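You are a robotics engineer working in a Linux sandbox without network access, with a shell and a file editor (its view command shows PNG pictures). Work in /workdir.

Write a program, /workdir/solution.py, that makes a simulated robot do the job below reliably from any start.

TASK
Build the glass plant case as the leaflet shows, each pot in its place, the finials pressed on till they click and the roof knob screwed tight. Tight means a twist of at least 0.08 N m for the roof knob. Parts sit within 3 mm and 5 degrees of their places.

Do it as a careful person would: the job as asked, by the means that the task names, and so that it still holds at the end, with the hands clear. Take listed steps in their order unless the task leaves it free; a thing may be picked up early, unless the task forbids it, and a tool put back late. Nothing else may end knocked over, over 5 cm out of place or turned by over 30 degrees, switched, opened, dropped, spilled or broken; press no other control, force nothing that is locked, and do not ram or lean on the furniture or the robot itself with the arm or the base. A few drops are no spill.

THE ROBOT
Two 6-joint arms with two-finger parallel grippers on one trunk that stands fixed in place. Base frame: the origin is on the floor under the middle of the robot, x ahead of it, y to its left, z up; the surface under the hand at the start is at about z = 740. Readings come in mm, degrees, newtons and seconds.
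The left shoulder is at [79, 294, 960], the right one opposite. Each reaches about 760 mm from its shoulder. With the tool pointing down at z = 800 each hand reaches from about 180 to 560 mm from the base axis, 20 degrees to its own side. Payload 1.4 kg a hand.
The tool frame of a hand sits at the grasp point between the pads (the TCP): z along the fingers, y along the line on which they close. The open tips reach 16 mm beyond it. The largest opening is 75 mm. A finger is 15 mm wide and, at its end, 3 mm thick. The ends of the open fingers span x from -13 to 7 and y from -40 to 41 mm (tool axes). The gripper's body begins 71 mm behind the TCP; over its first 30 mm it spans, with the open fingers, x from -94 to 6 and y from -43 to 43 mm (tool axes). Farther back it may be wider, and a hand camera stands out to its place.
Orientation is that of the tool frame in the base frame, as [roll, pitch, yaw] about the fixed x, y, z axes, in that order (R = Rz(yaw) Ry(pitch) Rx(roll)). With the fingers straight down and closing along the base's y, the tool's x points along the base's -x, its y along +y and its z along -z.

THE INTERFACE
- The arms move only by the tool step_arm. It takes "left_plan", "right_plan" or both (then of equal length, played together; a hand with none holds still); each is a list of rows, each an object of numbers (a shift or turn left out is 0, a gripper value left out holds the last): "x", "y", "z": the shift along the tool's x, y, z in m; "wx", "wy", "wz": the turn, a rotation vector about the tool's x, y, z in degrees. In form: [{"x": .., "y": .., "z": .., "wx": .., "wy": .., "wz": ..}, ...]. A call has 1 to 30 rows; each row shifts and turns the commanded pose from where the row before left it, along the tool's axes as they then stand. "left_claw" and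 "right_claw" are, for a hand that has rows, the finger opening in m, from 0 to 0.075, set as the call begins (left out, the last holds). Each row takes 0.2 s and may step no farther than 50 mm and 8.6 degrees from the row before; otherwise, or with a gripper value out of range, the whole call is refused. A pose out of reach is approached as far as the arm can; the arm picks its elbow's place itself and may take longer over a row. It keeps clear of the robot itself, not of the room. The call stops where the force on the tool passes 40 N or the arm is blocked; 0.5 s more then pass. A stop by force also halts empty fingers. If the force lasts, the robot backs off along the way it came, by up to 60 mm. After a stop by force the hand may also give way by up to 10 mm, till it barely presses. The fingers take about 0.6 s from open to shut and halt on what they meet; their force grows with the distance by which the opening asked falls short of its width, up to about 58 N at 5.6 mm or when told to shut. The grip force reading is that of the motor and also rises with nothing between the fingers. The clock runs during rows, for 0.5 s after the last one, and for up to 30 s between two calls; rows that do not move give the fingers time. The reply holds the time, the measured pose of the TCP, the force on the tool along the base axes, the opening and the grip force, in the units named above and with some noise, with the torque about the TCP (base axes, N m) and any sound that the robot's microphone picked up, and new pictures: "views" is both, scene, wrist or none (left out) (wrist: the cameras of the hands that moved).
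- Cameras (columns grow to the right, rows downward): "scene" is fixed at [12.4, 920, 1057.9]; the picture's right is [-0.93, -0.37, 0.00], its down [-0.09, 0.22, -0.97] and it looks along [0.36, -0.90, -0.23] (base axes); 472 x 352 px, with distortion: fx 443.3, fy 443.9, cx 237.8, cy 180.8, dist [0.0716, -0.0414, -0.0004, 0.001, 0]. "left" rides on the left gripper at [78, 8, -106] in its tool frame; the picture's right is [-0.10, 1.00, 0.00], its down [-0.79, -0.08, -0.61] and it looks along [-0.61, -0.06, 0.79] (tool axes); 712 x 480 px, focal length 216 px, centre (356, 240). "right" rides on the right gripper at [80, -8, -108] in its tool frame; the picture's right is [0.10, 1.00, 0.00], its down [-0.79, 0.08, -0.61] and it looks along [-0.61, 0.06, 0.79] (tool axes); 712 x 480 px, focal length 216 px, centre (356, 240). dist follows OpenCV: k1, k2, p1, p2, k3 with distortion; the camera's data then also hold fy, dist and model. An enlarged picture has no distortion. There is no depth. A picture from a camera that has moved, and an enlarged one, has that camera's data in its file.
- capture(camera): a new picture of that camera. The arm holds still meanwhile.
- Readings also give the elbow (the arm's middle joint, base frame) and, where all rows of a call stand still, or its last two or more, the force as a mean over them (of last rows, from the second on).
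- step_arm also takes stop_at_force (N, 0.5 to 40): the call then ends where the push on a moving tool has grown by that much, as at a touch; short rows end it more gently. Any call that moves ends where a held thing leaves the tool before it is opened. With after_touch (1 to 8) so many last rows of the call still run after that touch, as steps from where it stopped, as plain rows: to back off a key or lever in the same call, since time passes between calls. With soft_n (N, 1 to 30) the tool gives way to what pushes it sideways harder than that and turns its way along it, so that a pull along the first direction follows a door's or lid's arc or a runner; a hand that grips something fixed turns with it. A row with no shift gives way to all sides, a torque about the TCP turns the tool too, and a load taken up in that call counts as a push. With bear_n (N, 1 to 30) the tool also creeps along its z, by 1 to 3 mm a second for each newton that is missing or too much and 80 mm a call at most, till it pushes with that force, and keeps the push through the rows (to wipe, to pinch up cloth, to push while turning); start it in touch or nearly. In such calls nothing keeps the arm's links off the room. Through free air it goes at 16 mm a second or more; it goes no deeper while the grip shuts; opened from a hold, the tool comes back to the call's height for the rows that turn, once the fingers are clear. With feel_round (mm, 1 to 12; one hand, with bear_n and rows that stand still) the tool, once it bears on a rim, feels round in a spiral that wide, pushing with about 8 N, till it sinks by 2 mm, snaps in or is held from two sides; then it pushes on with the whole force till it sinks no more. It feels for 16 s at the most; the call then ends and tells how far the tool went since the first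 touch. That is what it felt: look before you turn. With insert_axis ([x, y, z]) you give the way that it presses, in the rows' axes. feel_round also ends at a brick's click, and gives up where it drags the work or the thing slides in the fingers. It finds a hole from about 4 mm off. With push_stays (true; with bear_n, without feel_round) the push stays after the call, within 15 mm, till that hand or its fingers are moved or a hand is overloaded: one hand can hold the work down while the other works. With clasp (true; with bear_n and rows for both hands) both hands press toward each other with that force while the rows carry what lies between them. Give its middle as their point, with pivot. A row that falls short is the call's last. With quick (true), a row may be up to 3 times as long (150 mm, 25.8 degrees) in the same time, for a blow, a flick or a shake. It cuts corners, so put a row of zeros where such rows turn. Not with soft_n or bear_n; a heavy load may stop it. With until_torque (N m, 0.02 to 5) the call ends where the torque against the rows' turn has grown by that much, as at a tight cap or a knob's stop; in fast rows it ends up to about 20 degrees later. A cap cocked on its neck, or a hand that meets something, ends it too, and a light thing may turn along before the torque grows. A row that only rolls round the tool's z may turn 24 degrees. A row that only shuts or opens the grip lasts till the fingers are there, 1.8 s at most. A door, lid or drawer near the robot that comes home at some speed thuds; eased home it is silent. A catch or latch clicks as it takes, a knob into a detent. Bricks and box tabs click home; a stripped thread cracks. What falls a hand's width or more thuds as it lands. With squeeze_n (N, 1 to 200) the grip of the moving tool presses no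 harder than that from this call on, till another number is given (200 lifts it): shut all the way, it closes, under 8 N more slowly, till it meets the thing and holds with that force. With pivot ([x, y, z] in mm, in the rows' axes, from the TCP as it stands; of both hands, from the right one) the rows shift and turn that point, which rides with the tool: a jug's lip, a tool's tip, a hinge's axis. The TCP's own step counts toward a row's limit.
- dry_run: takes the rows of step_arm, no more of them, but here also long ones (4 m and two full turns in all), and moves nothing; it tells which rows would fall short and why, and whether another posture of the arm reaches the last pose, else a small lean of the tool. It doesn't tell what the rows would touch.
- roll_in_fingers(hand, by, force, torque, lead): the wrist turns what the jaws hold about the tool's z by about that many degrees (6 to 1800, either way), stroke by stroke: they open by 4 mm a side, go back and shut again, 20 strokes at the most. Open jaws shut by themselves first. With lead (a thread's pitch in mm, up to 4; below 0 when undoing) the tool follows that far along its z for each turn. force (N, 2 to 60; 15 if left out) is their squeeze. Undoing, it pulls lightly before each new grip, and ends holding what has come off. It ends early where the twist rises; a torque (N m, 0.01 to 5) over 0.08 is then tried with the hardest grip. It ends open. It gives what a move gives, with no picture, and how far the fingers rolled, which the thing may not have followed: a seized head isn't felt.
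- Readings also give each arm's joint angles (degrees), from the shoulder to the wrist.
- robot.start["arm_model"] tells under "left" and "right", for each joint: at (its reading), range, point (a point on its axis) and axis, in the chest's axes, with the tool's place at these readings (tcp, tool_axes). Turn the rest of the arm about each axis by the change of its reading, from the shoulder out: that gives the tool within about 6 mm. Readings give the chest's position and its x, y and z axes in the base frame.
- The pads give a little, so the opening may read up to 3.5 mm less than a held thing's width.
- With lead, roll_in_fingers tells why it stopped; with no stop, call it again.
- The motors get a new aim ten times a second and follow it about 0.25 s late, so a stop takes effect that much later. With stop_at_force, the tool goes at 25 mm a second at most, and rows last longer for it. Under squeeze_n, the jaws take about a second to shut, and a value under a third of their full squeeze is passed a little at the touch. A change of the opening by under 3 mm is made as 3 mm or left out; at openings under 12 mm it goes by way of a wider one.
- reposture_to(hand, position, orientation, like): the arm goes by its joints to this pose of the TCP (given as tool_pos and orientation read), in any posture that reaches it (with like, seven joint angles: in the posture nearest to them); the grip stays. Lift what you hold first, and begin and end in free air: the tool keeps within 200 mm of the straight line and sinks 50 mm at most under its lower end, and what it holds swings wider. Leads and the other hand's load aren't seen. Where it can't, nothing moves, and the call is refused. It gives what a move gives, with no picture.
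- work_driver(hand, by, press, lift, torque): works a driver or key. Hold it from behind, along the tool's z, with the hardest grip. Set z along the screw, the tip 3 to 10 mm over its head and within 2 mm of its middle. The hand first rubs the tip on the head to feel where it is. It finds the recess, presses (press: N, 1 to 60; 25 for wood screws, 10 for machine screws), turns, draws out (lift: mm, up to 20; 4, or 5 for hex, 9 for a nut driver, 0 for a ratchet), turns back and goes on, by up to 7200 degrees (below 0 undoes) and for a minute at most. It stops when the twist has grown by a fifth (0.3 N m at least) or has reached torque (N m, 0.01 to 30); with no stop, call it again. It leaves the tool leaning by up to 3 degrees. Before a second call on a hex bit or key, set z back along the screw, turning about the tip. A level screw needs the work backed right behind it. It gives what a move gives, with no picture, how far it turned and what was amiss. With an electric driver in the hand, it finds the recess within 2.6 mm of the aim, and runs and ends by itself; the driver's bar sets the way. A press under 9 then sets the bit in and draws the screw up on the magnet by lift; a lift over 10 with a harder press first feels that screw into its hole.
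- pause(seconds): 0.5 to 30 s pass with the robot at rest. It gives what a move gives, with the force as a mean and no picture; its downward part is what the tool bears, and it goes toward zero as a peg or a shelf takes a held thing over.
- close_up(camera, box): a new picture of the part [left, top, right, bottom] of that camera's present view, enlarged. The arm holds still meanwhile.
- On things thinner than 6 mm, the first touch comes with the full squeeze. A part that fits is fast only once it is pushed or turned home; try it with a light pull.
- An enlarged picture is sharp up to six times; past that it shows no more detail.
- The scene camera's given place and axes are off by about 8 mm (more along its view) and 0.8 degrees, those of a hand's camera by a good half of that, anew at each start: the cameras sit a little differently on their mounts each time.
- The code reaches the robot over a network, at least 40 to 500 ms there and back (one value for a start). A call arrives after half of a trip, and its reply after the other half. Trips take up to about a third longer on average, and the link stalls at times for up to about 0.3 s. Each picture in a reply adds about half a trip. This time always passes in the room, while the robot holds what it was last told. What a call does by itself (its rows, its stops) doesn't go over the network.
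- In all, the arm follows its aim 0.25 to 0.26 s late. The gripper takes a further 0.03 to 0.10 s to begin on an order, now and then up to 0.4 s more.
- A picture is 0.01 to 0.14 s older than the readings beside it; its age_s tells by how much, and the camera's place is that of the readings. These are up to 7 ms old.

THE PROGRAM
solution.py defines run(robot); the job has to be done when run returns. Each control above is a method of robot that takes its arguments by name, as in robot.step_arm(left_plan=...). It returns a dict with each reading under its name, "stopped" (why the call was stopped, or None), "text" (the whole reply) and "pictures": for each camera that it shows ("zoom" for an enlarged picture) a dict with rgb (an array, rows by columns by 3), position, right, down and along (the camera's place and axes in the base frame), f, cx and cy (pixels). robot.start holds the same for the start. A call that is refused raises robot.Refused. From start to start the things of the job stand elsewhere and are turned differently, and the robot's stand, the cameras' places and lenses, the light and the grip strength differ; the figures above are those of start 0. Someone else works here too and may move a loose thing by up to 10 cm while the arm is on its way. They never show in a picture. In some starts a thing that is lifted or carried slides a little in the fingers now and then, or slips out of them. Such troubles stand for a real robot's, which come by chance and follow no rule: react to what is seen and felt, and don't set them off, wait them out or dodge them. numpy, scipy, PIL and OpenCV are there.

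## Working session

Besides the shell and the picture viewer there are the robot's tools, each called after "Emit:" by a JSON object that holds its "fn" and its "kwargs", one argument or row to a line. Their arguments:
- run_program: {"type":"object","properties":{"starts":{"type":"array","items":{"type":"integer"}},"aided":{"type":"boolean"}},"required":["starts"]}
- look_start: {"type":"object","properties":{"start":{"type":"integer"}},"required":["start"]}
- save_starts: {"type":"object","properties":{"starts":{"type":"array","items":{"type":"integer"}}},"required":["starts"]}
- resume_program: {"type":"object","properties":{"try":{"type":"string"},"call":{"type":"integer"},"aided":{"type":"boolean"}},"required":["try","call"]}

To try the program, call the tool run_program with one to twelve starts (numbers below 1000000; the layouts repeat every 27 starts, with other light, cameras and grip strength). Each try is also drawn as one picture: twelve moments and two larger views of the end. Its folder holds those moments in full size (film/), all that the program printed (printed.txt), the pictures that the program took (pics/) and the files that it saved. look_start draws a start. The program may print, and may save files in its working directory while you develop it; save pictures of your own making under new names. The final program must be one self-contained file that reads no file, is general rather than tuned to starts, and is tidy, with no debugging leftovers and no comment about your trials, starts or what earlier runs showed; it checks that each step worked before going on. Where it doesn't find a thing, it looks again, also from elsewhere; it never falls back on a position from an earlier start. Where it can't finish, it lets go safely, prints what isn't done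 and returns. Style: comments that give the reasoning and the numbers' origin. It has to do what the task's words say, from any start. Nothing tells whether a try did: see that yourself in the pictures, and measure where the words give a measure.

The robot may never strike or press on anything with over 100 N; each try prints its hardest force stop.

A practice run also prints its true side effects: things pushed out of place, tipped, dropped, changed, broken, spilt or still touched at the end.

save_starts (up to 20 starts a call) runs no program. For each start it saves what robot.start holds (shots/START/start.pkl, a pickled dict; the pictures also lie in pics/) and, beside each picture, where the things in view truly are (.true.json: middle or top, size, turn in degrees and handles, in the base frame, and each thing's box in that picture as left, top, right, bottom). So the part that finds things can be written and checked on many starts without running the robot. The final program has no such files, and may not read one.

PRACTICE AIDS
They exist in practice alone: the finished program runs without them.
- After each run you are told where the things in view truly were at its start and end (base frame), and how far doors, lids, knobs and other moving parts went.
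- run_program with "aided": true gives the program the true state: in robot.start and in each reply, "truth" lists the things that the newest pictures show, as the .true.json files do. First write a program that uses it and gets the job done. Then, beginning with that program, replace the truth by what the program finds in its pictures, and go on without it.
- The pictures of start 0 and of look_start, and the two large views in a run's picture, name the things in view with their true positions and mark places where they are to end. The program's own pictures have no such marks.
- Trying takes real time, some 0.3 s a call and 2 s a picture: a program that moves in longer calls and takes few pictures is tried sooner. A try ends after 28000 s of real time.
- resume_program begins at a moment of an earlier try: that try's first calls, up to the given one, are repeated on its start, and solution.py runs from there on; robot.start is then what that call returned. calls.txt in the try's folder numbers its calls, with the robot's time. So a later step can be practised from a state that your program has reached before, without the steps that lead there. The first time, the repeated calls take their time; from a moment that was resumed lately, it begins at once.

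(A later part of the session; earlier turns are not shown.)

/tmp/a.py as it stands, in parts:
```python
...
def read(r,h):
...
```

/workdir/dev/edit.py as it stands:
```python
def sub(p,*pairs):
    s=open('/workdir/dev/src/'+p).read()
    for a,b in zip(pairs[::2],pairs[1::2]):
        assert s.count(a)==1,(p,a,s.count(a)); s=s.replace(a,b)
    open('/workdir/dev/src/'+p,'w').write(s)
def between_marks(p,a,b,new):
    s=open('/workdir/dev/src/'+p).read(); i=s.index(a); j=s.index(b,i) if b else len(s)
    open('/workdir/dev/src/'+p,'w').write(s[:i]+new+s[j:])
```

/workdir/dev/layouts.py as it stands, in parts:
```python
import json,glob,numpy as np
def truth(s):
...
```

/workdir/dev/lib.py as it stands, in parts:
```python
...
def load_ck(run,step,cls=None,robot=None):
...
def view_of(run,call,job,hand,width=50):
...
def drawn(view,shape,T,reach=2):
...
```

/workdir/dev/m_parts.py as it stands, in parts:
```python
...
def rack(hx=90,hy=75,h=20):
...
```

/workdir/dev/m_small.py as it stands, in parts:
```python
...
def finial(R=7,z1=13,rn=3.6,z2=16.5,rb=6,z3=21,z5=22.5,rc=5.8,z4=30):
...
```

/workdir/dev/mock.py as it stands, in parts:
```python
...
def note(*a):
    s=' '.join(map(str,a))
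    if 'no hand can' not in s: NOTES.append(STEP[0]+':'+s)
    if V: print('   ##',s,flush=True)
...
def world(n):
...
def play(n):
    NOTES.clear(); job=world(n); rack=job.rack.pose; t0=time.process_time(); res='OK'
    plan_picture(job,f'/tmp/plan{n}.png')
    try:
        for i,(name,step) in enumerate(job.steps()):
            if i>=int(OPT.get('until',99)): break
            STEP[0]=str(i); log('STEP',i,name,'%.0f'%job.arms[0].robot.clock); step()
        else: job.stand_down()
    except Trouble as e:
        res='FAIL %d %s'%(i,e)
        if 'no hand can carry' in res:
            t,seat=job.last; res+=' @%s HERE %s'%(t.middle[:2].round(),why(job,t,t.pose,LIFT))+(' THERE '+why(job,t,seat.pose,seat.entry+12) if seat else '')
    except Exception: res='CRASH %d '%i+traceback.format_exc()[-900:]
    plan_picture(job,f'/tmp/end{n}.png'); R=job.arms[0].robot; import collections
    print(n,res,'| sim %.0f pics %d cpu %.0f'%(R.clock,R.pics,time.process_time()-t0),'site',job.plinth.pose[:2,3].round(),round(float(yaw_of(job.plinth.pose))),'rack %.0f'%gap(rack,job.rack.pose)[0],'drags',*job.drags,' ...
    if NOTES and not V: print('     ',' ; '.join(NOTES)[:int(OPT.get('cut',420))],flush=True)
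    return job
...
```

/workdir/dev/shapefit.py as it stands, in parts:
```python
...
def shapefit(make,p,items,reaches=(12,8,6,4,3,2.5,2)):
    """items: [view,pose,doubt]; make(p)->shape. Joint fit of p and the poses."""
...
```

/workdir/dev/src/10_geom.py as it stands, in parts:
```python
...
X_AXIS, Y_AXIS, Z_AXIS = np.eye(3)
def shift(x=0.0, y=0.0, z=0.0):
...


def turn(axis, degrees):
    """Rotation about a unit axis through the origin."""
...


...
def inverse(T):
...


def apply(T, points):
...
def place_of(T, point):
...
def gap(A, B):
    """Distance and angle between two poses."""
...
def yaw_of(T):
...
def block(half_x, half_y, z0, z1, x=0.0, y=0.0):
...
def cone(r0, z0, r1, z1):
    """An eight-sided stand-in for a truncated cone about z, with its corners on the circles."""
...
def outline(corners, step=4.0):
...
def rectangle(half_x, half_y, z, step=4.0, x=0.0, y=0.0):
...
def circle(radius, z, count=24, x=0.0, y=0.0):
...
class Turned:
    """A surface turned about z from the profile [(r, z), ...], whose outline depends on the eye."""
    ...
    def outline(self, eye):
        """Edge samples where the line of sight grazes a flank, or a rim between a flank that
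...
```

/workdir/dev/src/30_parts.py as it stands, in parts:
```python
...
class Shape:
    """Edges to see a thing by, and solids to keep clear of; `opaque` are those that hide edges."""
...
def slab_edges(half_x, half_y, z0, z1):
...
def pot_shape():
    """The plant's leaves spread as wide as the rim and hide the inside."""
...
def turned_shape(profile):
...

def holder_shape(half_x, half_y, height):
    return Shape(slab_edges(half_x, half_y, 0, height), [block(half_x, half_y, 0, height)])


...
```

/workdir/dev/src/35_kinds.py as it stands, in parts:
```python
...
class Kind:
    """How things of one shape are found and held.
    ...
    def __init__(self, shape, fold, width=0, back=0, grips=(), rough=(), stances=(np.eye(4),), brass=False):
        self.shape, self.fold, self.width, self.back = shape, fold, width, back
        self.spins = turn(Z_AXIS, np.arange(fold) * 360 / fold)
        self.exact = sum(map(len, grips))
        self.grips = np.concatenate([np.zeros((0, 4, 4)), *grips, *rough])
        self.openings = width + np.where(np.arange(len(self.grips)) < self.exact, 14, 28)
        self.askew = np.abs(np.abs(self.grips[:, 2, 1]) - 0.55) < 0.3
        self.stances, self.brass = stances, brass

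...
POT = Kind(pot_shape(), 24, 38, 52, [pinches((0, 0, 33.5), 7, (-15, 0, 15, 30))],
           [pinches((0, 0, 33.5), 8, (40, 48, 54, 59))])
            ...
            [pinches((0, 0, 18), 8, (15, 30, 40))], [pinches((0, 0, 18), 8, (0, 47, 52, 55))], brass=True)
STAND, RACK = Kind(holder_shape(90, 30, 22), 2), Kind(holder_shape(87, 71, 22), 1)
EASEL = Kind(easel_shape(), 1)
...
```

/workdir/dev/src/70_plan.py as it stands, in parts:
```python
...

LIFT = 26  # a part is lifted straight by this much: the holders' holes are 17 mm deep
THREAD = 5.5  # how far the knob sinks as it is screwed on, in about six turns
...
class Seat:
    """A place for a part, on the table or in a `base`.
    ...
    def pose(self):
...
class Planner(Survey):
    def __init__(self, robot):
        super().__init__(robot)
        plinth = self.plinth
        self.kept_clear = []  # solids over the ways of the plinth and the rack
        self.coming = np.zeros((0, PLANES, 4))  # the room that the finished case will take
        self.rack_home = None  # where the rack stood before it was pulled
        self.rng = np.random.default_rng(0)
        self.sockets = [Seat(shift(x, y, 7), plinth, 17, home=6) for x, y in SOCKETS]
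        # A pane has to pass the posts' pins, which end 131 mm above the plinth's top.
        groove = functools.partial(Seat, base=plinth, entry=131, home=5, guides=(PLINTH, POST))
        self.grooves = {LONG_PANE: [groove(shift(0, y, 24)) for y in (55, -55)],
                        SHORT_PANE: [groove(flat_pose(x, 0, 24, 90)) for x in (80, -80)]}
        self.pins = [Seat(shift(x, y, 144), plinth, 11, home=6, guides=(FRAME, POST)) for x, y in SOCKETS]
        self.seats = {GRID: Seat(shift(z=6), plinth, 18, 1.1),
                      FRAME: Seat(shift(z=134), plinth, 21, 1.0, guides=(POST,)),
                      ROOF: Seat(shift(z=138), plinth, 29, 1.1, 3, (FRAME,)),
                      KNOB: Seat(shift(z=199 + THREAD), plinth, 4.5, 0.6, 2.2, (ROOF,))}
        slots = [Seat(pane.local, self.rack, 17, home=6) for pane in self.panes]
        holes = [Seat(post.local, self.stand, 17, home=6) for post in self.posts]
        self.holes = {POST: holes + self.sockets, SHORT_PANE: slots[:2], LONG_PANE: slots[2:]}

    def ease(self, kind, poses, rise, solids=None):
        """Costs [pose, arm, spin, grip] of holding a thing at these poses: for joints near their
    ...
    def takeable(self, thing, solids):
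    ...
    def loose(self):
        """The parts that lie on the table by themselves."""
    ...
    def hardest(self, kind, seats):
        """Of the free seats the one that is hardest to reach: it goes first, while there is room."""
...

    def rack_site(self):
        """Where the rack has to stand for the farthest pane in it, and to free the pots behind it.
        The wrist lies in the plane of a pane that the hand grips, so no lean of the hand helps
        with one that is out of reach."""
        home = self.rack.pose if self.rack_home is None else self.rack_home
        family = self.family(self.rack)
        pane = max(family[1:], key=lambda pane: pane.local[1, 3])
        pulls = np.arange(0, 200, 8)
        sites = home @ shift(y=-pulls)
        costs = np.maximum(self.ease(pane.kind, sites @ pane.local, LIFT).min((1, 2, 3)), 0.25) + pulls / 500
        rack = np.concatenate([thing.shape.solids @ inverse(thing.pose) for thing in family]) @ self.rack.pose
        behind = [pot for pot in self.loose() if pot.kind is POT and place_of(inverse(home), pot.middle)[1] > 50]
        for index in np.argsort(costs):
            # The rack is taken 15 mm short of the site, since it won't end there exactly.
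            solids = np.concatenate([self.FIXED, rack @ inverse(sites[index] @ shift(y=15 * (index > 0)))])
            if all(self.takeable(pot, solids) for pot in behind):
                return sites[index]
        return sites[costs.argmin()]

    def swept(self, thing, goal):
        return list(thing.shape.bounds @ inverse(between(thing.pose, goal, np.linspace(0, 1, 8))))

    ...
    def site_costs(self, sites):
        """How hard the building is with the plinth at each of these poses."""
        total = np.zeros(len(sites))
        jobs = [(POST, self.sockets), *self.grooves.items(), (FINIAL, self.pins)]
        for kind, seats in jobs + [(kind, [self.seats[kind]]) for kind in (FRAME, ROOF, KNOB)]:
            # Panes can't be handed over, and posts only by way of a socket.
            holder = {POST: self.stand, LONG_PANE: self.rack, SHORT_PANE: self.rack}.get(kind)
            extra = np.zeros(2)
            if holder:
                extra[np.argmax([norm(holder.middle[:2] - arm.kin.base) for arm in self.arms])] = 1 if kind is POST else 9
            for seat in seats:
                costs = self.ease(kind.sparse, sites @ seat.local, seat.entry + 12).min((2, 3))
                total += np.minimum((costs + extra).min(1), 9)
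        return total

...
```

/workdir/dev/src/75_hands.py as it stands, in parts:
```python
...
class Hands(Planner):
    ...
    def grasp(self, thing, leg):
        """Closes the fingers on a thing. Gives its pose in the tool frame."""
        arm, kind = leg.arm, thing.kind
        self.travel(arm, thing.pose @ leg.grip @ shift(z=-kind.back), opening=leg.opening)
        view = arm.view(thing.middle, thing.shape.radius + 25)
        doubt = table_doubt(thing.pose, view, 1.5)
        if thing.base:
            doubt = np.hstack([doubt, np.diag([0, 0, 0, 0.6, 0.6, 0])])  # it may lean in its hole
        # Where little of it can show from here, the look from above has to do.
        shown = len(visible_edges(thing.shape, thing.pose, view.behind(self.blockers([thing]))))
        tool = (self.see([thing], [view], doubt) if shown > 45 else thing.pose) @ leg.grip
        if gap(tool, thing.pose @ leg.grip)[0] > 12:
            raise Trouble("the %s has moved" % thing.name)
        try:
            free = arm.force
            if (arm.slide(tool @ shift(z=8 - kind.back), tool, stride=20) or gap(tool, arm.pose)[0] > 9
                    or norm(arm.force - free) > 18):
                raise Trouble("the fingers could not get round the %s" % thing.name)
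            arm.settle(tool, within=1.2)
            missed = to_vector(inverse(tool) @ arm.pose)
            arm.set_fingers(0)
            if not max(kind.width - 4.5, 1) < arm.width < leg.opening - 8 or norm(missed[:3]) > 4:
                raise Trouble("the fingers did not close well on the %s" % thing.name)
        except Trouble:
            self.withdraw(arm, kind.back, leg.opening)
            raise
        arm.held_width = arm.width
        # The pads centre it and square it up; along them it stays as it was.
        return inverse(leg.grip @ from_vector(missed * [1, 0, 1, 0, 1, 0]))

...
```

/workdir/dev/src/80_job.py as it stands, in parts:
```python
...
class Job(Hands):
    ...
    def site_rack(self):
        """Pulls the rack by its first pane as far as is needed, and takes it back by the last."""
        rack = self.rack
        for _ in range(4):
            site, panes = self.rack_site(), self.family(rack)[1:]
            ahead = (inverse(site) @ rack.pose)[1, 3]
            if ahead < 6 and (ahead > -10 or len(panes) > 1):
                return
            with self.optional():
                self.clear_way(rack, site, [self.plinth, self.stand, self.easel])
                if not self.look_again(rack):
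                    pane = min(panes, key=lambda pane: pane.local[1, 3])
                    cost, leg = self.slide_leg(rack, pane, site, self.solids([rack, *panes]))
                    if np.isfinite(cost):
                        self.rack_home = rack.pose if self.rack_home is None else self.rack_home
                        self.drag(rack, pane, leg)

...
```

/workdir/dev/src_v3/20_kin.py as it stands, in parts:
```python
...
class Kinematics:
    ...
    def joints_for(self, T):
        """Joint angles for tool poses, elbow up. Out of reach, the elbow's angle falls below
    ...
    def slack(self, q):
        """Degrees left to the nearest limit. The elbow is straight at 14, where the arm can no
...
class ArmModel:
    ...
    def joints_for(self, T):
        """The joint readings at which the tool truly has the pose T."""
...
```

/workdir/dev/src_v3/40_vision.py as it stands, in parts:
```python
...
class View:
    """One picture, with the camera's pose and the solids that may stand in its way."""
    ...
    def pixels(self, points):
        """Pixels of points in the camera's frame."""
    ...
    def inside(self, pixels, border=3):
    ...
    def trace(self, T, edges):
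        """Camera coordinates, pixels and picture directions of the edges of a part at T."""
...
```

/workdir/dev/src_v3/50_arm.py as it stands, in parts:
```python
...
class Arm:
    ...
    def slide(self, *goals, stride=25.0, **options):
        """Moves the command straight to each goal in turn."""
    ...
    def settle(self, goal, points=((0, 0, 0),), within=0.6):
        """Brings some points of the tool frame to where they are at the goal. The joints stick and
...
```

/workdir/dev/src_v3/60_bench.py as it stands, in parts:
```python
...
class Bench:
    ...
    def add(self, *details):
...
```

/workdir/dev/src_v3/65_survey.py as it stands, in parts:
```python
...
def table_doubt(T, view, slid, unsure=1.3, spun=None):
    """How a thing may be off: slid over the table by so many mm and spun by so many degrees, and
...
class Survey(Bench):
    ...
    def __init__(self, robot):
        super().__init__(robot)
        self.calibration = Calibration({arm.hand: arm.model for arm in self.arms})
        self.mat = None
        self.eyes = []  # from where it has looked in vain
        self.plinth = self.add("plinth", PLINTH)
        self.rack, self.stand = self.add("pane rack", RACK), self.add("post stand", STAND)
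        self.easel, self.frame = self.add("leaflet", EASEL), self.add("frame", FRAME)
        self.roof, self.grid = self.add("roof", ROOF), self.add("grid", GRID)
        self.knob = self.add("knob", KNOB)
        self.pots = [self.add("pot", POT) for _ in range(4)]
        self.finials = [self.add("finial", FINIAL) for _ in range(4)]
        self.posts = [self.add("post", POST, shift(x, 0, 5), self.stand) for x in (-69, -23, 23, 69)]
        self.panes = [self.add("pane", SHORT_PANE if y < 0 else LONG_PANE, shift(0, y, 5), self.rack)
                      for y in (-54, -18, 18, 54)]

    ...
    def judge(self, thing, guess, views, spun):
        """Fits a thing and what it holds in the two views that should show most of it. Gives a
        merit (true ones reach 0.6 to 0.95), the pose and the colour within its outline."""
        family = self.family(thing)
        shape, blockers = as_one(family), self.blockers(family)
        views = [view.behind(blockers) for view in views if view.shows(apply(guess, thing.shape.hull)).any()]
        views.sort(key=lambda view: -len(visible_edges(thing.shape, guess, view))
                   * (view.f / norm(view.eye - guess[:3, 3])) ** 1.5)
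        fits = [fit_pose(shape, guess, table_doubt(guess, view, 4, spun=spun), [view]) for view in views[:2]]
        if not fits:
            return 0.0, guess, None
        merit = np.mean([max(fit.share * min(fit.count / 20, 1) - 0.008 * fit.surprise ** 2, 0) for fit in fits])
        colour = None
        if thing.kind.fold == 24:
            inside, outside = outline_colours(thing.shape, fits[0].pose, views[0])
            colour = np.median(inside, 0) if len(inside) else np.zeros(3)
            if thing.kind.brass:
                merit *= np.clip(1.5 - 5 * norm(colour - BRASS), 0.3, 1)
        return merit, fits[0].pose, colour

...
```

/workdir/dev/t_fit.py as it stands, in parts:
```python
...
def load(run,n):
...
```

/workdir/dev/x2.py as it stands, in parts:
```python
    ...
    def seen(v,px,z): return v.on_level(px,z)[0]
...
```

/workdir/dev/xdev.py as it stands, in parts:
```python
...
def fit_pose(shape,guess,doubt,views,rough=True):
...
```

View /tmp/m.png

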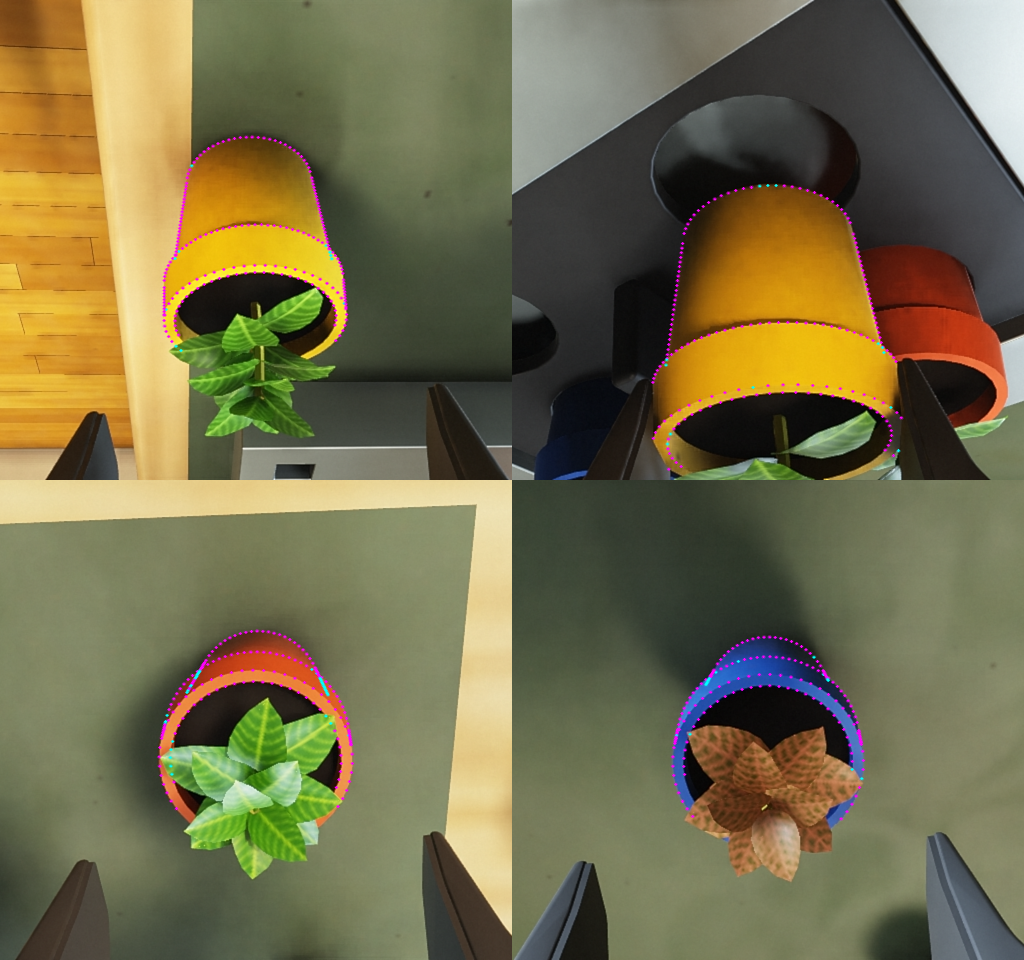

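```bash
cd /workdir/dev && python3 - <<'E'
from edit import *
between_marks('30_parts.py','def pot_shape','def post_shape','''def pot_shape():
    """The plant's leaves spread as wide as the rim and hide the inside."""
    body = [cone(14, 0, 17.4, 28.9), cone(19, 28.9, 19, 38.5)]
    return Shape([circle(19, 38.5, 40), circle(16.8, 38.5, 30)], body + [cone(15, 38, 15, 66)],
                 Turned([(0, 0), (12.4, 0), (14, 1.6), (17.4, 28.9), (19, 28.9), (19, 38.5)], 1.6),
                 opaque=body + [cone(17, 44, 14, 56)])


''')
E
grep '47 N' ../runs/032_start1/trace.txt | cut -c1-900; sed -n '433,440p' ../runs/032_start1/calls.txt
cat > t_rack.py <<'E'
from shapefit import *
job=load_ck('032',12); a=job.arms[0]
for c in (435,439):
    v=view_of('032',c,job,'left',17); print(c,a.q,a.kin.slack(a.q),a.pose[:3,3],a.pose[:3,2])
v=view_of('032',435,job,'left',17); T=a.pose.copy()
P=turn(Y_AXIS,-4); c=shift(*place_of(T,(0,0,30))); G=c@P@inverse(c)@T
for d in(0,20,40,62): print(a.joints_for(G@shift(z=d)))
items=[]
for call,xy in((381,(540,327)),(392,(527,322)),(408,(527,322)),(433,(527,322)),(439,(527,322)),(441,(527,322)),(453,(527,322)),(479,(527,322))):
    v=view_of('032',call,job,'left',17); T=job.rack.pose.copy(); T[:2,3]=xy
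    T=fit_pose(RACK.shape,T,table_doubt(T,v,4,spun=2),[v]).pose; items.append([v,T,table_doubt(T,v,1.5,1.5)])
def shape(p):
    hx,hy,h,w,s,l=p
    return Shape(slab_edges(hx,hy,0,h)+[rectangle(s if y<0 else l,w,h,4,0,y) for y in(-54,-18,18,54)],[block(hx,hy,0,h)])
p,P=shapefit(shape,(87,71,22,2.3,52,77),items,(5,4,3,2.5,2))
for T in P: print(T[:3,3],yaw_of(T))
I=[drawn(v,shape(p),T) for (v,_,_),T in zip(items,P)]
cv2.imwrite('/tmp/m.png',np.vstack([np.hstack(I[:2]),np.hstack(I[4:6])]))
E
python3 t_rack.py
```

```text
[436 782s]   ! step_arm stopped in row 6 (left hand): the force on the tool passed its limit at 47 N (the readings are from after the stop); the commanded pose is now the measured one ['stopped in row 6 (left hand): the force on the tool passed its limit at 47 N (the readings are from after the stop); the commanded pose is now the measured one']
433 673.8 s close_up
434 677.2 s step_arm
435 677.3 s close_up
436 680.1 s step_arm
437 682.5 s step_arm
438 684.6 s step_arm
439 684.7 s close_up
440 687.2 s step_arm
435 [ -7.53  62.62  30.57  81.97  71.68 -81.61] 6.029029402511924 [566.31 364.33 880.85] [ 0.1  -0.3  -0.95]
439 [ 21.45  32.14  81.99  61.81 117.13 -65.19] 26.193290291908355 [472.52 264.6  933.23] [ 0.2   0.42 -0.89]
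[ -7.77  53.41  48.34  69.51  71.05 -81.81]
[ -7.03  54.21  51.14  65.66  71.14 -81.03]
[ -6.29  55.39  53.23  62.14  71.23 -80.25]
[ -5.48  57.05  54.84  58.59  71.33 -79.41]
5 [86.15 70.1  23.92  2.15 52.58 77.56] [0.89 0.85 0.92 0.74 0.77 0.9  0.79 0.92]
4 [85.99 69.96 24.25  2.09 52.53 77.43] [0.94 0.87 0.9  0.76 0.78 0.9  0.8  0.92]
3 [85.92 69.94 24.56  2.08 52.49 77.37] [0.94 0.86 0.9  0.75 0.76 0.89 0.8  0.91]
2.5 [85.91 69.97 24.71  2.09 52.48 77.37] [0.94 0.86 0.91 0.75 0.75 0.89 0.8  0.92]
2 [85.93 70.02 24.85  2.1  52.49 77.38] [0.94 0.86 0.91 0.75 0.75 0.89 0.79 0.92]
[539.11 327.3  741.46] -71.66669566552164
[528.42 324.82 741.05] -72.682341777523
[528.16 324.79 741.11] -72.60739386472554
[526.23 325.48 741.4 ] -72.55315333330482
[526.62 325.85 741.63] -72.47501113333067
[526.74 324.11 741.34] -72.70251171728555
[526.3  326.11 741.58] -72.48232551935412
[524.86 325.48 740.5 ] -72.66362176919498
```

View /tmp/m.png

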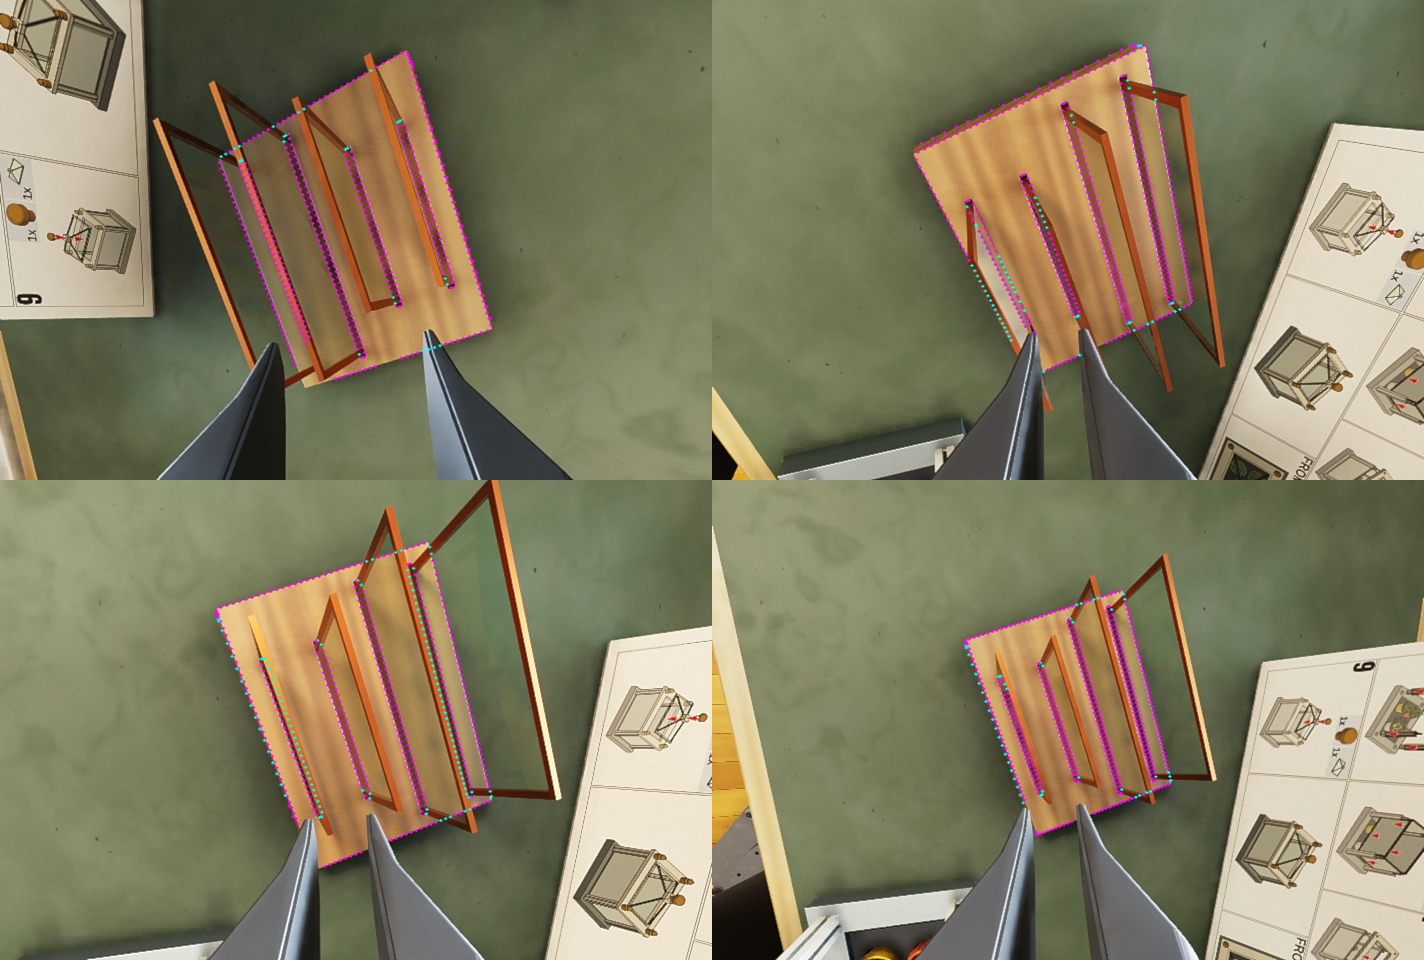

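```bash
cd /workdir/dev && python3 - <<'E'
from edit import *
sub('30_parts.py','''def holder_shape(half_x, half_y, height):
    return Shape(slab_edges(half_x, half_y, 0, height), [block(half_x, half_y, 0, height)])
''','''SLOTS = (-54, -18, 18, 54)  # in the rack: two for the short panes, then two for the long ones


def rack_shape():
    slots = [rectangle(52.5 if y < 0 else 77.5, 2.1, 25, y=y) for y in SLOTS]
    return Shape(slab_edges(86, 70, 0, 25) + slots, [block(86, 70, 0, 25)])


def stand_shape():
    return Shape(slab_edges(90, 30, 0, 22), [block(90, 30, 0, 22)])
''')
sub('35_kinds.py',"Kind(holder_shape(90, 30, 22), 2), Kind(holder_shape(87, 71, 22), 1)","Kind(stand_shape(), 2), Kind(rack_shape(), 1)")
sub('65_survey.py',"for y in (-54, -18, 18, 54)]","for y in SLOTS]",
'''        """Fits a thing and what it holds in the two views that should show most of it. Gives a
        merit (true ones reach 0.6 to 0.95), the pose and the colour within its outline."""
        family = self.family(thing)
''','''        """Fits a thing in the two views that should show most of it. Gives a merit (true ones
        reach 0.6 to 0.95), the pose and the colour within its outline."""
        family = self.family(thing) if thing is self.stand else [thing]  # the stand is dark, its posts white
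''')
between_marks('70_plan.py','    def rack_site','    def swept','''    def rack_site(self):
        """Where the rack has to stand for the farthest pane in it, and to free the pots behind it;
        with the last pane it goes back. The wrist lies in the plane of a pane that the hand grips,
        so no lean of the hand helps with one that is out of reach."""
        now, family = self.rack.pose, self.family(self.rack)
        home = now if self.rack_home is None else self.rack_home
        pane = max(family[1:], key=lambda pane: pane.local[1, 3])
        pulls = np.arange(0, 200, 8)
        # A pull may end 14 mm short, since the pane rocks in its slot and the arm gives.
        sites, ends = (np.concatenate([[now], home @ shift(y=-ways)]) for ways in (pulls, np.maximum(pulls - 14, 0)))
        costs = np.maximum(self.ease(pane.kind, ends @ pane.local, LIFT).min((1, 2, 3)), 0.25)
        costs += gap(home, sites)[0] / (500 if family[2:] else 60) + 0.4 * (np.arange(len(sites)) > 0)
        rack = np.concatenate([thing.shape.solids @ inverse(thing.pose) for thing in family]) @ now
        behind = [pot for pot in self.loose() if pot.kind is POT and place_of(inverse(home), pot.middle)[1] > 50]
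        for index in np.argsort(costs):
            if all(self.takeable(pot, np.concatenate([self.FIXED, rack @ inverse(ends[index])])) for pot in behind):
                return sites[index]
        return sites[costs.argmin()]

''')
sub('70_plan.py',"LIFT = 26  # a part is lifted straight by this much: the holders' holes are 17 mm deep","LIFT = 26  # a part is lifted straight by this much: the holders' holes are up to 20 mm deep",
"Seat(pane.local, self.rack, 17, home=6)","Seat(pane.local, self.rack, 20, home=6)")
sub('80_job.py','''            ahead = (inverse(site) @ rack.pose)[1, 3]
            if ahead < 6 and (ahead > -10 or len(panes) > 1):
                return
''','''            if gap(site, rack.pose)[0] < 1:
                return
''')
sub('75_hands.py','''        if thing.base:
            doubt = np.hstack([doubt, np.diag([0, 0, 0, 0.6, 0.6, 0])])  # it may lean in its hole
''','''        if thing.base:  # it may lean in its hole, a pane in its slot by 4 degrees
            doubt = np.hstack([doubt, np.diag([0, 0, 0, 2.5 if thing.base is self.rack else 0.6, 0.6, 0])])
''','''            free = arm.force
            if (arm.slide(tool @ shift(z=8 - kind.back), tool, stride=20) or gap(tool, arm.pose)[0] > 9
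                    or norm(arm.force - free) > 18):
''','''            # The joints follow unevenly, so all but a slight correction is made on its own.
            clear = tool @ shift(z=-kind.back)
            off, turned = gap(clear, arm.pose)
            if off + 2 * turned > 5:
                arm.slide(clear)
                arm.settle(clear, within=2)
            free = arm.force
            if (arm.slide(clear @ shift(z=8), tool, stride=20) or gap(tool, arm.pose)[0] > 9
                    or norm(arm.force - free) > 18):
''')
E
cat > t_fin.py <<'E'
from shapefit import *
import collections
D=collections.defaultdict(list)
for f in sorted(glob.glob('/workdir/runs/0[23]*/f*.pkl')):
    g,d,vs,who,p=pickle.load(open(f,'rb'))
    if who.startswith(('finial','knob')): D[who].append((f,g,d,vs,p))
def mk(r):
    rgb,f,c,pose,b=r; return View(dict(rgb=rgb,f=f,cx=c[0]+.5,cy=c[1]+.5),pose,b)
def uniq(L):
    out=[];seen=set()
    for f,g,d,vs,p in L:
        k=vs[-1][0].tobytes()[:99999:7]
        if k not in seen: seen.add(k); out.append([mk(vs[-1]),p,d,f])
    return out
if __name__=='__main__':
  for k in D: print(k,len(D[k]),len(uniq(D[k])))
  items=uniq(D['finial(held)'])[::3][:4]+uniq(D['finial'])[::5][:4]; print([i[3][14:] for i in items]); items=[i[:3] for i in items]
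  def shape(p):
    r,z1,rn,zn,r2,z2,r3,z3,r4,z4,rt,zt=p
    return turned_shape([(r,0),(r,z1),(rn,zn),(r2,z2),(r3,z3),(r4,z4),(rt,zt)])
  p,P=shapefit(shape,(7.3,12.9,4.5,16,6.4,20.1,6.2,21.7,3.8,25.4,1,29),items,(6,5,4,3,2.5,2))
  def crop(v,T,img):
    c=v.pixels(apply(inverse(v.pose),[place_of(T,(0,0,14))]))[0].astype(int); return cv2.getRectSubPix(img,(330,330),(float(c[0]),float(c[1])))
  I=[crop(v,T,drawn(v,shape(p),T)) for (v,_,_),T in zip(items,P)]
  cv2.imwrite('/tmp/m.png',np.vstack([np.hstack(I[:4]),np.hstack(I[4:8])]))
E
python3 t_fin.py
```

```text
finial 59 32
finial(held) 53 20
knob 9 5
knob(held) 4 2
['023_start0/f033.pkl', '023_start0/f049.pkl', '023_start0/f065.pkl', '024_start0/f010.pkl', '023_start0/f030.pkl', '025_start0/f003.pkl', '026_start0/f001.pkl', '026_start0/f016.pkl']
6 [ 7.34 12.84  4.49 15.8   6.32 19.72  6.18 21.64  2.93 26.08  0.64 28.9 ] [0.14 0.38 0.68 0.12 0.9  0.8  0.88 0.72]
5 [ 7.33 12.83  4.49 15.82  6.33 19.8   6.17 21.64  2.47 26.68  0.59 28.9 ] [0.15 0.57 0.79 0.18 0.93 0.83 0.95 0.86]
4 [ 7.34 12.83  4.48 15.82  6.37 19.77  6.17 21.63  2.35 26.88  0.69 28.83] [0.14 0.75 0.85 0.23 0.94 0.84 0.95 0.87]
3 [ 7.37 12.93  4.48 15.81  6.4  19.84  6.21 21.66  2.58 26.66  0.92 28.83] [0.2  0.84 0.95 0.19 0.91 0.83 0.94 0.9 ]
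2.5 [ 7.38 12.93  4.49 15.83  6.41 19.86  6.24 21.66  3.6  25.26  0.93 28.89] [0.2  0.79 0.9  0.25 0.91 0.84 0.94 0.85]
2 [ 7.39 12.96  4.5  15.85  6.44 19.94  6.25 21.67  3.62 25.3   0.93 28.93] [0.18 0.8  0.9  0.22 0.92 0.84 0.94 0.88]
```

View /tmp/m.png

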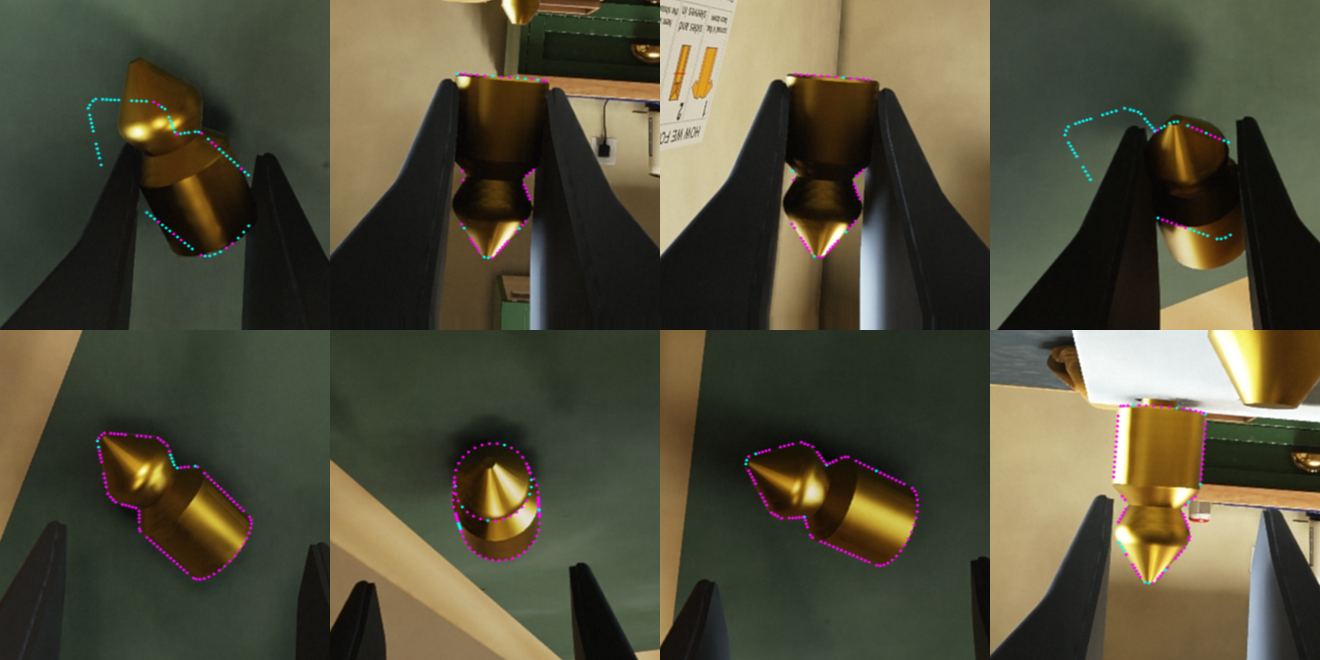

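```bash
cd /workdir/dev && (python3 mock.py v bad=0.05 seed=1 19 > /tmp/v19.txt 2>&1 & python3 mock.py v bad=0.05 seed=1 20 > /tmp/v20.txt 2>&1; wait); tail -n 14 /tmp/v19.txt | cut -c1-200; tail -n 14 /tmp/v20.txt | cut -c1-200; grep -A1 -E '^(6|19|20) ' /tmp/bad1.txt | grep -o '[0-9]*:[^;]*\(expected\|room\|free way\)[^;]*'; grep -o '[0-9]*:\(room\|joint\)[^;]*' /tmp/bad1.txt
```

```text
 leg post right from [ 576. -322.  857.] lean 24 to [399. -29. 859.] lean 24 plinth
  SLIP
   ## TROUBLE the right hand lost its load
 leg post right from [ 576. -322.  857.] lean 36 to [399. -29. 859.] lean 36 plinth
STEP 11 the posts 260
 leg post right from [ 622. -321.  857.] lean 36 to [296.  10. 859.] lean 36 plinth
STEP 12 the panes 288
   ## TROUBLE no hand can carry the pane
   ## TROUBLE no hand can carry the pane
   ## TROUBLE no hand can carry the pane
   ## TROUBLE no hand can carry the pane
   ## TROUBLE no hand can carry the pane
   ## TROUBLE no hand can carry the pane
19 FAIL 12 no hand can carry the pane @[559. 295.] HERE 3 in reach, 3 free; l g1 sl2:4 pane l g0 sl4:4 pane l g0 sl3:4 pane THERE 4 in reach, 4 free; l g2 sl2:18 blue pot r g2 sl19:18 orange pot r g3 
 leg finial right from [ 250. -182.  758.] lean 31 to [ 414. -101.  902.] lean 59 plinth
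STEP 20 the finials 715
 leg finial right from [ 547. -168.  758.] lean 0 to [ 318. -345.  758.] lean 0 table
 leg finial right from [ 319. -339.  758.] lean 31 to [249.  16. 902.] lean 59 plinth
STEP 21 the finials 792
 leg finial right from [ 580. -211.  757.] lean 45 to [250. -88. 906.] lean 45 plinth
STEP 22 the roof 852
 leg roof right from [ 471. -258.  806.] lean 15 to [337. -36. 944.] lean 15 plinth
STEP 23 the knob 883
 leg knob right from [490. -78. 766.] lean 0 to [ 401. -223.  766.] lean 0 table
 leg knob right from [ 399. -221.  767.] lean 15 to [338. -38. 971.] lean 15 plinth
   ## TROUBLE (made up) not seen
 leg knob left from [340. -31. 971.] lean 30 to [338. -32. 971.] lean 30 plinth
20 OK | sim 1154 pics 138 cpu 36 site [340. -36.] -180 rack 0 drags plin | gri1 pot4 pos5 pan5 fra1 fin6 roo1 kno3
21:TROUBLE the finial is not where it was expected
21:TROUBLE the finial is not where it was expected 
21:room right -8 finial [ 388. -204.  759.] 
21:room right -6 finial [ 388. -204.  788.] 
22:TROUBLE no free way for the right arm 
22:TROUBLE no free way for the right arm 
22:TROUBLE no free way for the right arm 
20:TROUBLE the finial is not where it was expected 
20:TROUBLE the finial is not where it was expected 
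20:TROUBLE the finial is not where it was expected 
21:room right -8 finial [ 388. -204.  759.] 
21:room right -6 finial [ 388. -204.  788.] 
```

```bash
cd /workdir/dev && python3 - <<'E'
from edit import *
sub('70_plan.py','''        costs = np.maximum(self.ease(pane.kind, ends @ pane.local, LIFT).min((1, 2, 3)), 0.25)
        costs += gap(home, sites)[0] / (500 if family[2:] else 60) + 0.4 * (np.arange(len(sites)) > 0)
''','''        groove = self.hardest(pane.kind, self.grooves[pane.kind])
        there = np.minimum(self.ease(pane.kind, groove.pose, groove.entry + 12).min(2), 2)
        costs = (np.maximum(self.ease(pane.kind, ends @ pane.local, LIFT).min(2), 0.22) + there).min((1, 2))
        costs += gap(home, sites)[0] / (500 if family[2:] else 60) + 0.2 * (np.arange(len(sites)) > 0)
''','''                total += np.minimum((costs + extra).min(1), 9)
''','''                # A seat that is only just in reach may turn out not to be.
                total += np.minimum((costs + 3 * np.maximum(costs - 0.4, 0) + extra).min(1), 9)
''')
sub('35_kinds.py',"self.openings = width + np.where(np.arange(len(self.grips)) < self.exact, 14, 28)","self.openings = max(width, 6) + np.where(np.arange(len(self.grips)) < self.exact, 14, 28)")
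s=open('mock.py').read()
s=s.replace("    NOTES.clear(); job=world(n);","    global rng; rng=np.random.default_rng(n+100*SEED)\n    NOTES.clear(); job=world(n);").replace("if 'no hand can' not in s:","if 'no hand can' not in s and 'made up' not in s and 'lost its' not in s and 'look_for' not in s:")
open('mock.py','w').write(s)
E
python3 mock.py until=16 19 & python3 mock.py until=16 1; wait; python3 cfg.py halt=10 && (nohup sh -c "nice -n 19 python3 mock.py bad=0.05 \$(seq 0 26)" > /tmp/bad1.txt 2>&1 &)
```

```text
19 OK | sim 511 pics 75 cpu 24 site [320.  60.] 81 rack 0 drags plin pane pane | gri1 pot4 pos4 pan4
1 OK | sim 607 pics 84 cpu 30 site [360.  84.] 95 rack 0 drags plin pane pane | kno1 pot5 fin1 gri1 pos4 pan4
```

Emit:
{"fn": "run_program", "kwargs": {
  "starts": [4]
}}

```text
start 4: the program ran to its end; ended at 638 s after 325 calls; force stops 1, the hardest at 40 N; side effects: none; picture: runs/033_start4/film.png
truly, at the start (base frame, mm): case plinth middle [537.0, 69.0, 752.0], turned -41.0 degrees; pot grid middle [377.0, 344.0, 758.0], turned 21.0 degrees; orange thumb pot middle [645.0, 505.0, 773.0], turned 19.0 degrees; blue thumb pot middle [361.0, 463.0, 773.0], turned -173.0 degrees; yellow thumb pot middle [324.0, 181.0, 773.0], turned 20.0 degrees; white thumb pot middle [429.0, 549.0, 773.0], turned -4.0 degrees; corner post middle [456.0, -308.0, 819.0], turned -94.0 degrees; corner post middle [501.0, -312.0, 819.0], turned -94.0 degrees; corner post middle [547.0, -315.0, 819.0], turned -94.0 degrees; corner post middle [593.0, -318.0, 819.0], turned -94.0 degrees; short pane middle [531.0, 361.0, 799.0], turned -96.0 degrees; short pane middle [566.0, 358.0, 799.0], turned -96.0 degrees; long pane middle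 [602.0, 354.0, 799.0], turned -96.0 degrees; long pane middle [638.0, 350.0, 799.0], turned -96.0 degrees; top frame middle [324.0, -92.0, 745.0], turned -94.0 degrees; glazed roof middle [523.0, -139.0, 775.0], turned 2.0 degrees
truly, at the end (base frame, mm): case plinth middle [394.0, 95.0, 752.0], turned -6.0 degrees; pot grid middle [393.0, 95.0, 764.0], turned -6.0 degrees; orange thumb pot middle [361.0, 120.0, 779.0], turned 153.0 degrees; blue thumb pot middle [432.0, 114.0, 779.0], turned -70.0 degrees; yellow thumb pot middle [355.0, 77.0, 779.0], turned -158.0 degrees; white thumb pot middle [427.0, 69.0, 779.0], turned -11.0 degrees; corner post middle [403.0, -318.0, 819.0], turned -81.0 degrees; corner post middle [448.0, -311.0, 819.0], turned -81.0 degrees; corner post middle [493.0, -304.0, 819.0], turned -81.0 degrees; corner post middle [539.0, -297.0, 819.0], turned -81.0 degrees; short pane middle [531.0, 361.0, 799.0], turned -96.0 degrees; short pane middle [566.0, 358.0, 799.0], turned -96.0 degrees; long pane middle [602.0, 354.0, 799.0], turned -96.0 degrees; long pane middle [638.0, 350.0, 799.0], turned -96.0 degrees; top frame middle [645.0, -204.0, 745.0], turned -178.0 degrees; glazed roof middle [568.0, -18.0, 775.0], turned 59.0 degrees
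step 7 the posts call 325 me, None)
    ~~~~~~~~~~^^^^^^^^^^^^^
  File "solution.py", line 2246, in carry
    self.fetch(thing, seat, detour, failed)
    ~~~~~~~~~~^^^^^^^^^^^^^^^^^^^^^^^^^^^^^
  File "solution.py", line 2209, in fetch
    leg = self.plan(thing, seat, detour, failed)
  File "solution.py", line 2476, in g
    try: r=f(self,*a,**k)
           ~^^^^^^^^^^^^^
  File "solution.py", line 1757, in plan
    raise Trouble("no hand can carry the %s" % thing.name)
          ~~~~~~~^^^^^^^^^^^^^^^^^^^^^^^^^^^^^^^^^^^^^^^^^
  File "solution.py", line 2497, in _trouble
    if NTR[0]>=CFG.get('halt',999): raise Halt(*a)
                                    ^^^^^^^^^^^^^^
<run_path>.Halt: no hand can carry the frame
```

```bash
cd /workdir && cat > dev/tr.sh <<'E'
#!/bin/bash
# tr.sh RUN [from-step] [to-step]: short trace
f=$(ls -d /workdir/runs/$1*)/trace.txt
awk -v a=${2:-0} -v b=${3:-99} '/ STEP /{s=$4} s>=a&&s<=b' $f | grep -v '   fit#' | awk '/judge/{if(j++>0)next} !/judge/{j=0} {print}' | grep -v '  look ' | cut -c1-${W:-150} | sed 's/  */ /g'
E
chmod +x dev/tr.sh; dev/tr.sh 033
```

```text
[0 0s] begin 23:31:58
[0 0s] STEP 0 finding the parts
[61 111s] find pane rack True [583. 358.]
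[61 113s] find post stand True [ 526. -309.]
[61 115s] find leaflet True [726. 109.]
[61 117s] find frame True [320. -89.]
[61 118s] find roof True [ 521. -136.]
[61 120s] find grid True [375. 347.]
[61 121s] find pot True [321. 185.] [358. 467.] [645. 509.] [426. 553.]
[61 122s] find knob True [313. 111.]
[61 126s] find finial True [ 308. -250.] [ 364. -380.] [ 270. -352.] [ 760. -241.]
[61 126s] STEP 1 bringing the plinth within reach
[61 133s] leg plinth left from [490. 152. 766.] lean 0 to [298. 146. 766.] lean 0 table
[61 135s] leg knob left from [314. 113. 767.] lean 15 to [356. 525. 767.] lean 15 table
[61 137s] leg knob left from [314. 113. 767.] lean 15 to [338. 537. 767.] lean 15 table
[63 153s] judge knob 0.82 [311.73 110.3 736.87] [0.49 0.38 0.12]
[74 170s] lowered h -0.1 lag 4.9 F [-1.9 -1.9 11.7]
[76 174s] leg yellow pot left from [321. 185. 782.] lean 0 to [316. 413. 782.] lean 0 table
[76 175s] leg yellow pot left from [321. 185. 782.] lean 0 to [299. 418. 782.] lean 0 table
[78 182s] judge yellow pot 0.66 [320.33 184.17 742.06] [0.46 0.43 0.12]
[89 198s] lowered h 0.1 lag 5.1 F [-0.3 -4.3 26.3]
[93 204s] judge plinth 0.88 [534.6 73.39 739.9 ] None
[103 221s] judge plinth 0.91 [414.79 89.8 740.31] None
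[103 227s] leg plinth left from [334. 130. 766.] lean 0 to [299. 148. 766.] lean 0 table
[105 231s] judge plinth 0.97 [414.88 90.56 740.53] None
[110 235s] ! step_arm stopped in row 5 (left hand): the force on the tool passed its limit at 40 N (the readings are from after the stop); the comma
[115 241s] judge plinth 0.95 [412.66 90.04 740.7 ] None
[115 247s] leg plinth left from [332. 130. 766.] lean 0 to [299. 148. 766.] lean 0 table
[117 252s] judge plinth 0.96 [412.98 90.95 740.46] None
[129 268s] judge plinth 0.94 [391.5 98.79 740.54] None
[129 274s] no leg
[129 274s] STEP 2 the grid
[129 274s] leg grid left from [372. 353. 772.] lean 0 to [392. 105. 778.] lean 0 plinth
[131 280s] judge grid 0.87 [373.19 346.66 739.8 ] None
[148 308s] lowered h -1.6 lag 3.7 F [ 0.6 -0.7 9.3]
[151 313s] STEP 3 the orange pot
[151 315s] leg orange pot left from [638. 510. 781.] lean 40 to [384. 254. 781.] lean 40 table
[153 320s] judge orange pot 0.90 [640.6 509.05 740.53] [0.62 0.25 0.13]
[166 343s] lowered h -1.1 lag 3.3 F [-6.7 -1.7 14.4]
[168 346s] leg orange pot left from [389. 259. 782.] lean 0 to [358. 124. 788.] lean 0 plinth
[170 351s] judge orange pot 0.77 [389.25 258.73 741.83] [0.54 0.3 0.16]
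[186 373s] lowered h 0.3 lag 5.1 F [-0.1 0.7 12.2]
[189 378s] STEP 4 the blue pot
[189 378s] leg blue pot left from [358. 467. 782.] lean 0 to [430. 117. 788.] lean 0 plinth
[191 381s] judge blue pot 0.75 [356.52 466.57 742.19] [0.18 0.32 0.49]
[206 409s] lowered h -0.8 lag 3.5 F [-1.9 1.1 6.9]
[209 413s] STEP 5 the yellow pot
[209 413s] leg yellow pot left from [299. 418. 782.] lean 0 to [353. 81. 788.] lean 0 plinth
[211 416s] judge yellow pot 0.73 [299.06 418.14 742.03] [0.47 0.39 0.1 ]
[229 458s] lowered h -0.4 lag 3.6 F [-3.3 2.2 10.2]
[232 462s] STEP 6 the white pot
[232 462s] leg white pot left from [426. 553. 782.] lean 0 to [425. 73. 788.] lean 0 plinth
[234 466s] judge white pot 0.79 [424.25 553.35 742.55] [0.34 0.34 0.32]
[249 490s] lowered h -1.1 lag 4.5 F [-1.8 1.1 8.6]
[252 494s] STEP 7 the posts
[252 495s] leg roof right from [ 515. -136. 806.] lean 30 to [561. -19. 806.] lean 30 table
[255 500s] judge roof 0.91 [ 519.86 -134.12 742.64] None
[264 512s] lowered h 1.1 lag 6.1 F [ 0.4 -0.1 7.9]
[268 518s] judge finial 0.85 [ 763.56 -226.78 748.67] [0.5 0.38 0.12]
[268 519s] leg frame right from [265. -97. 757.] lean 44 to [ 707. -186. 757.] lean 44 table
[270 522s] judge frame 0.85 [321.35 -89.67 740.56] None
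[272 525s] TROUBLE the frame is not where it was expected
[272 525s] leg frame right from [266. -98. 757.] lean 44 to [ 707. -186. 757.] lean 44 table
[274 528s] judge frame 0.96 [ 390.26 -100.87 740.19] None
[274 528s] TROUBLE no hand can carry the frame
[274 528s] TROUBLE no hand can carry the frame
[274 529s] TROUBLE no hand can carry the frame
[274 529s] TROUBLE no hand can carry the frame
[274 529s] TROUBLE no hand can carry the frame
[276 533s] judge finial 0.93 [ 761.95 -227.75 748.82] [0.49 0.38 0.12]
[276 533s] leg frame right from [335. -98. 757.] lean 0 to [ 285. -123. 757.] lean 0 table
[278 536s] judge frame 0.97 [ 390.61 -102.33 741.02] None
[288 548s] lowered h -0.6 lag 4.8 F [-2.9 1.5 20.6]
[290 553s] leg frame right from [ 285. -134. 757.] lean 44 to [ 706. -187. 757.] lean 44 table
[292 555s] judge frame 0.81 [ 340.06 -122.42 740.41] None
[309 586s] lowered h 0.8 lag 2.1 F [-4.5 -0.9 3.7]
[325 613s] judge frame 0.93 [ 642.29 -200.51 741.56] None
[325 613s] TROUBLE no hand can carry the frame
[325 613s] TROUBLE no hand can carry the frame
[325 613s] TROUBLE no hand can carry the frame
[325 613s] TROUBLE no hand can carry the frame
```

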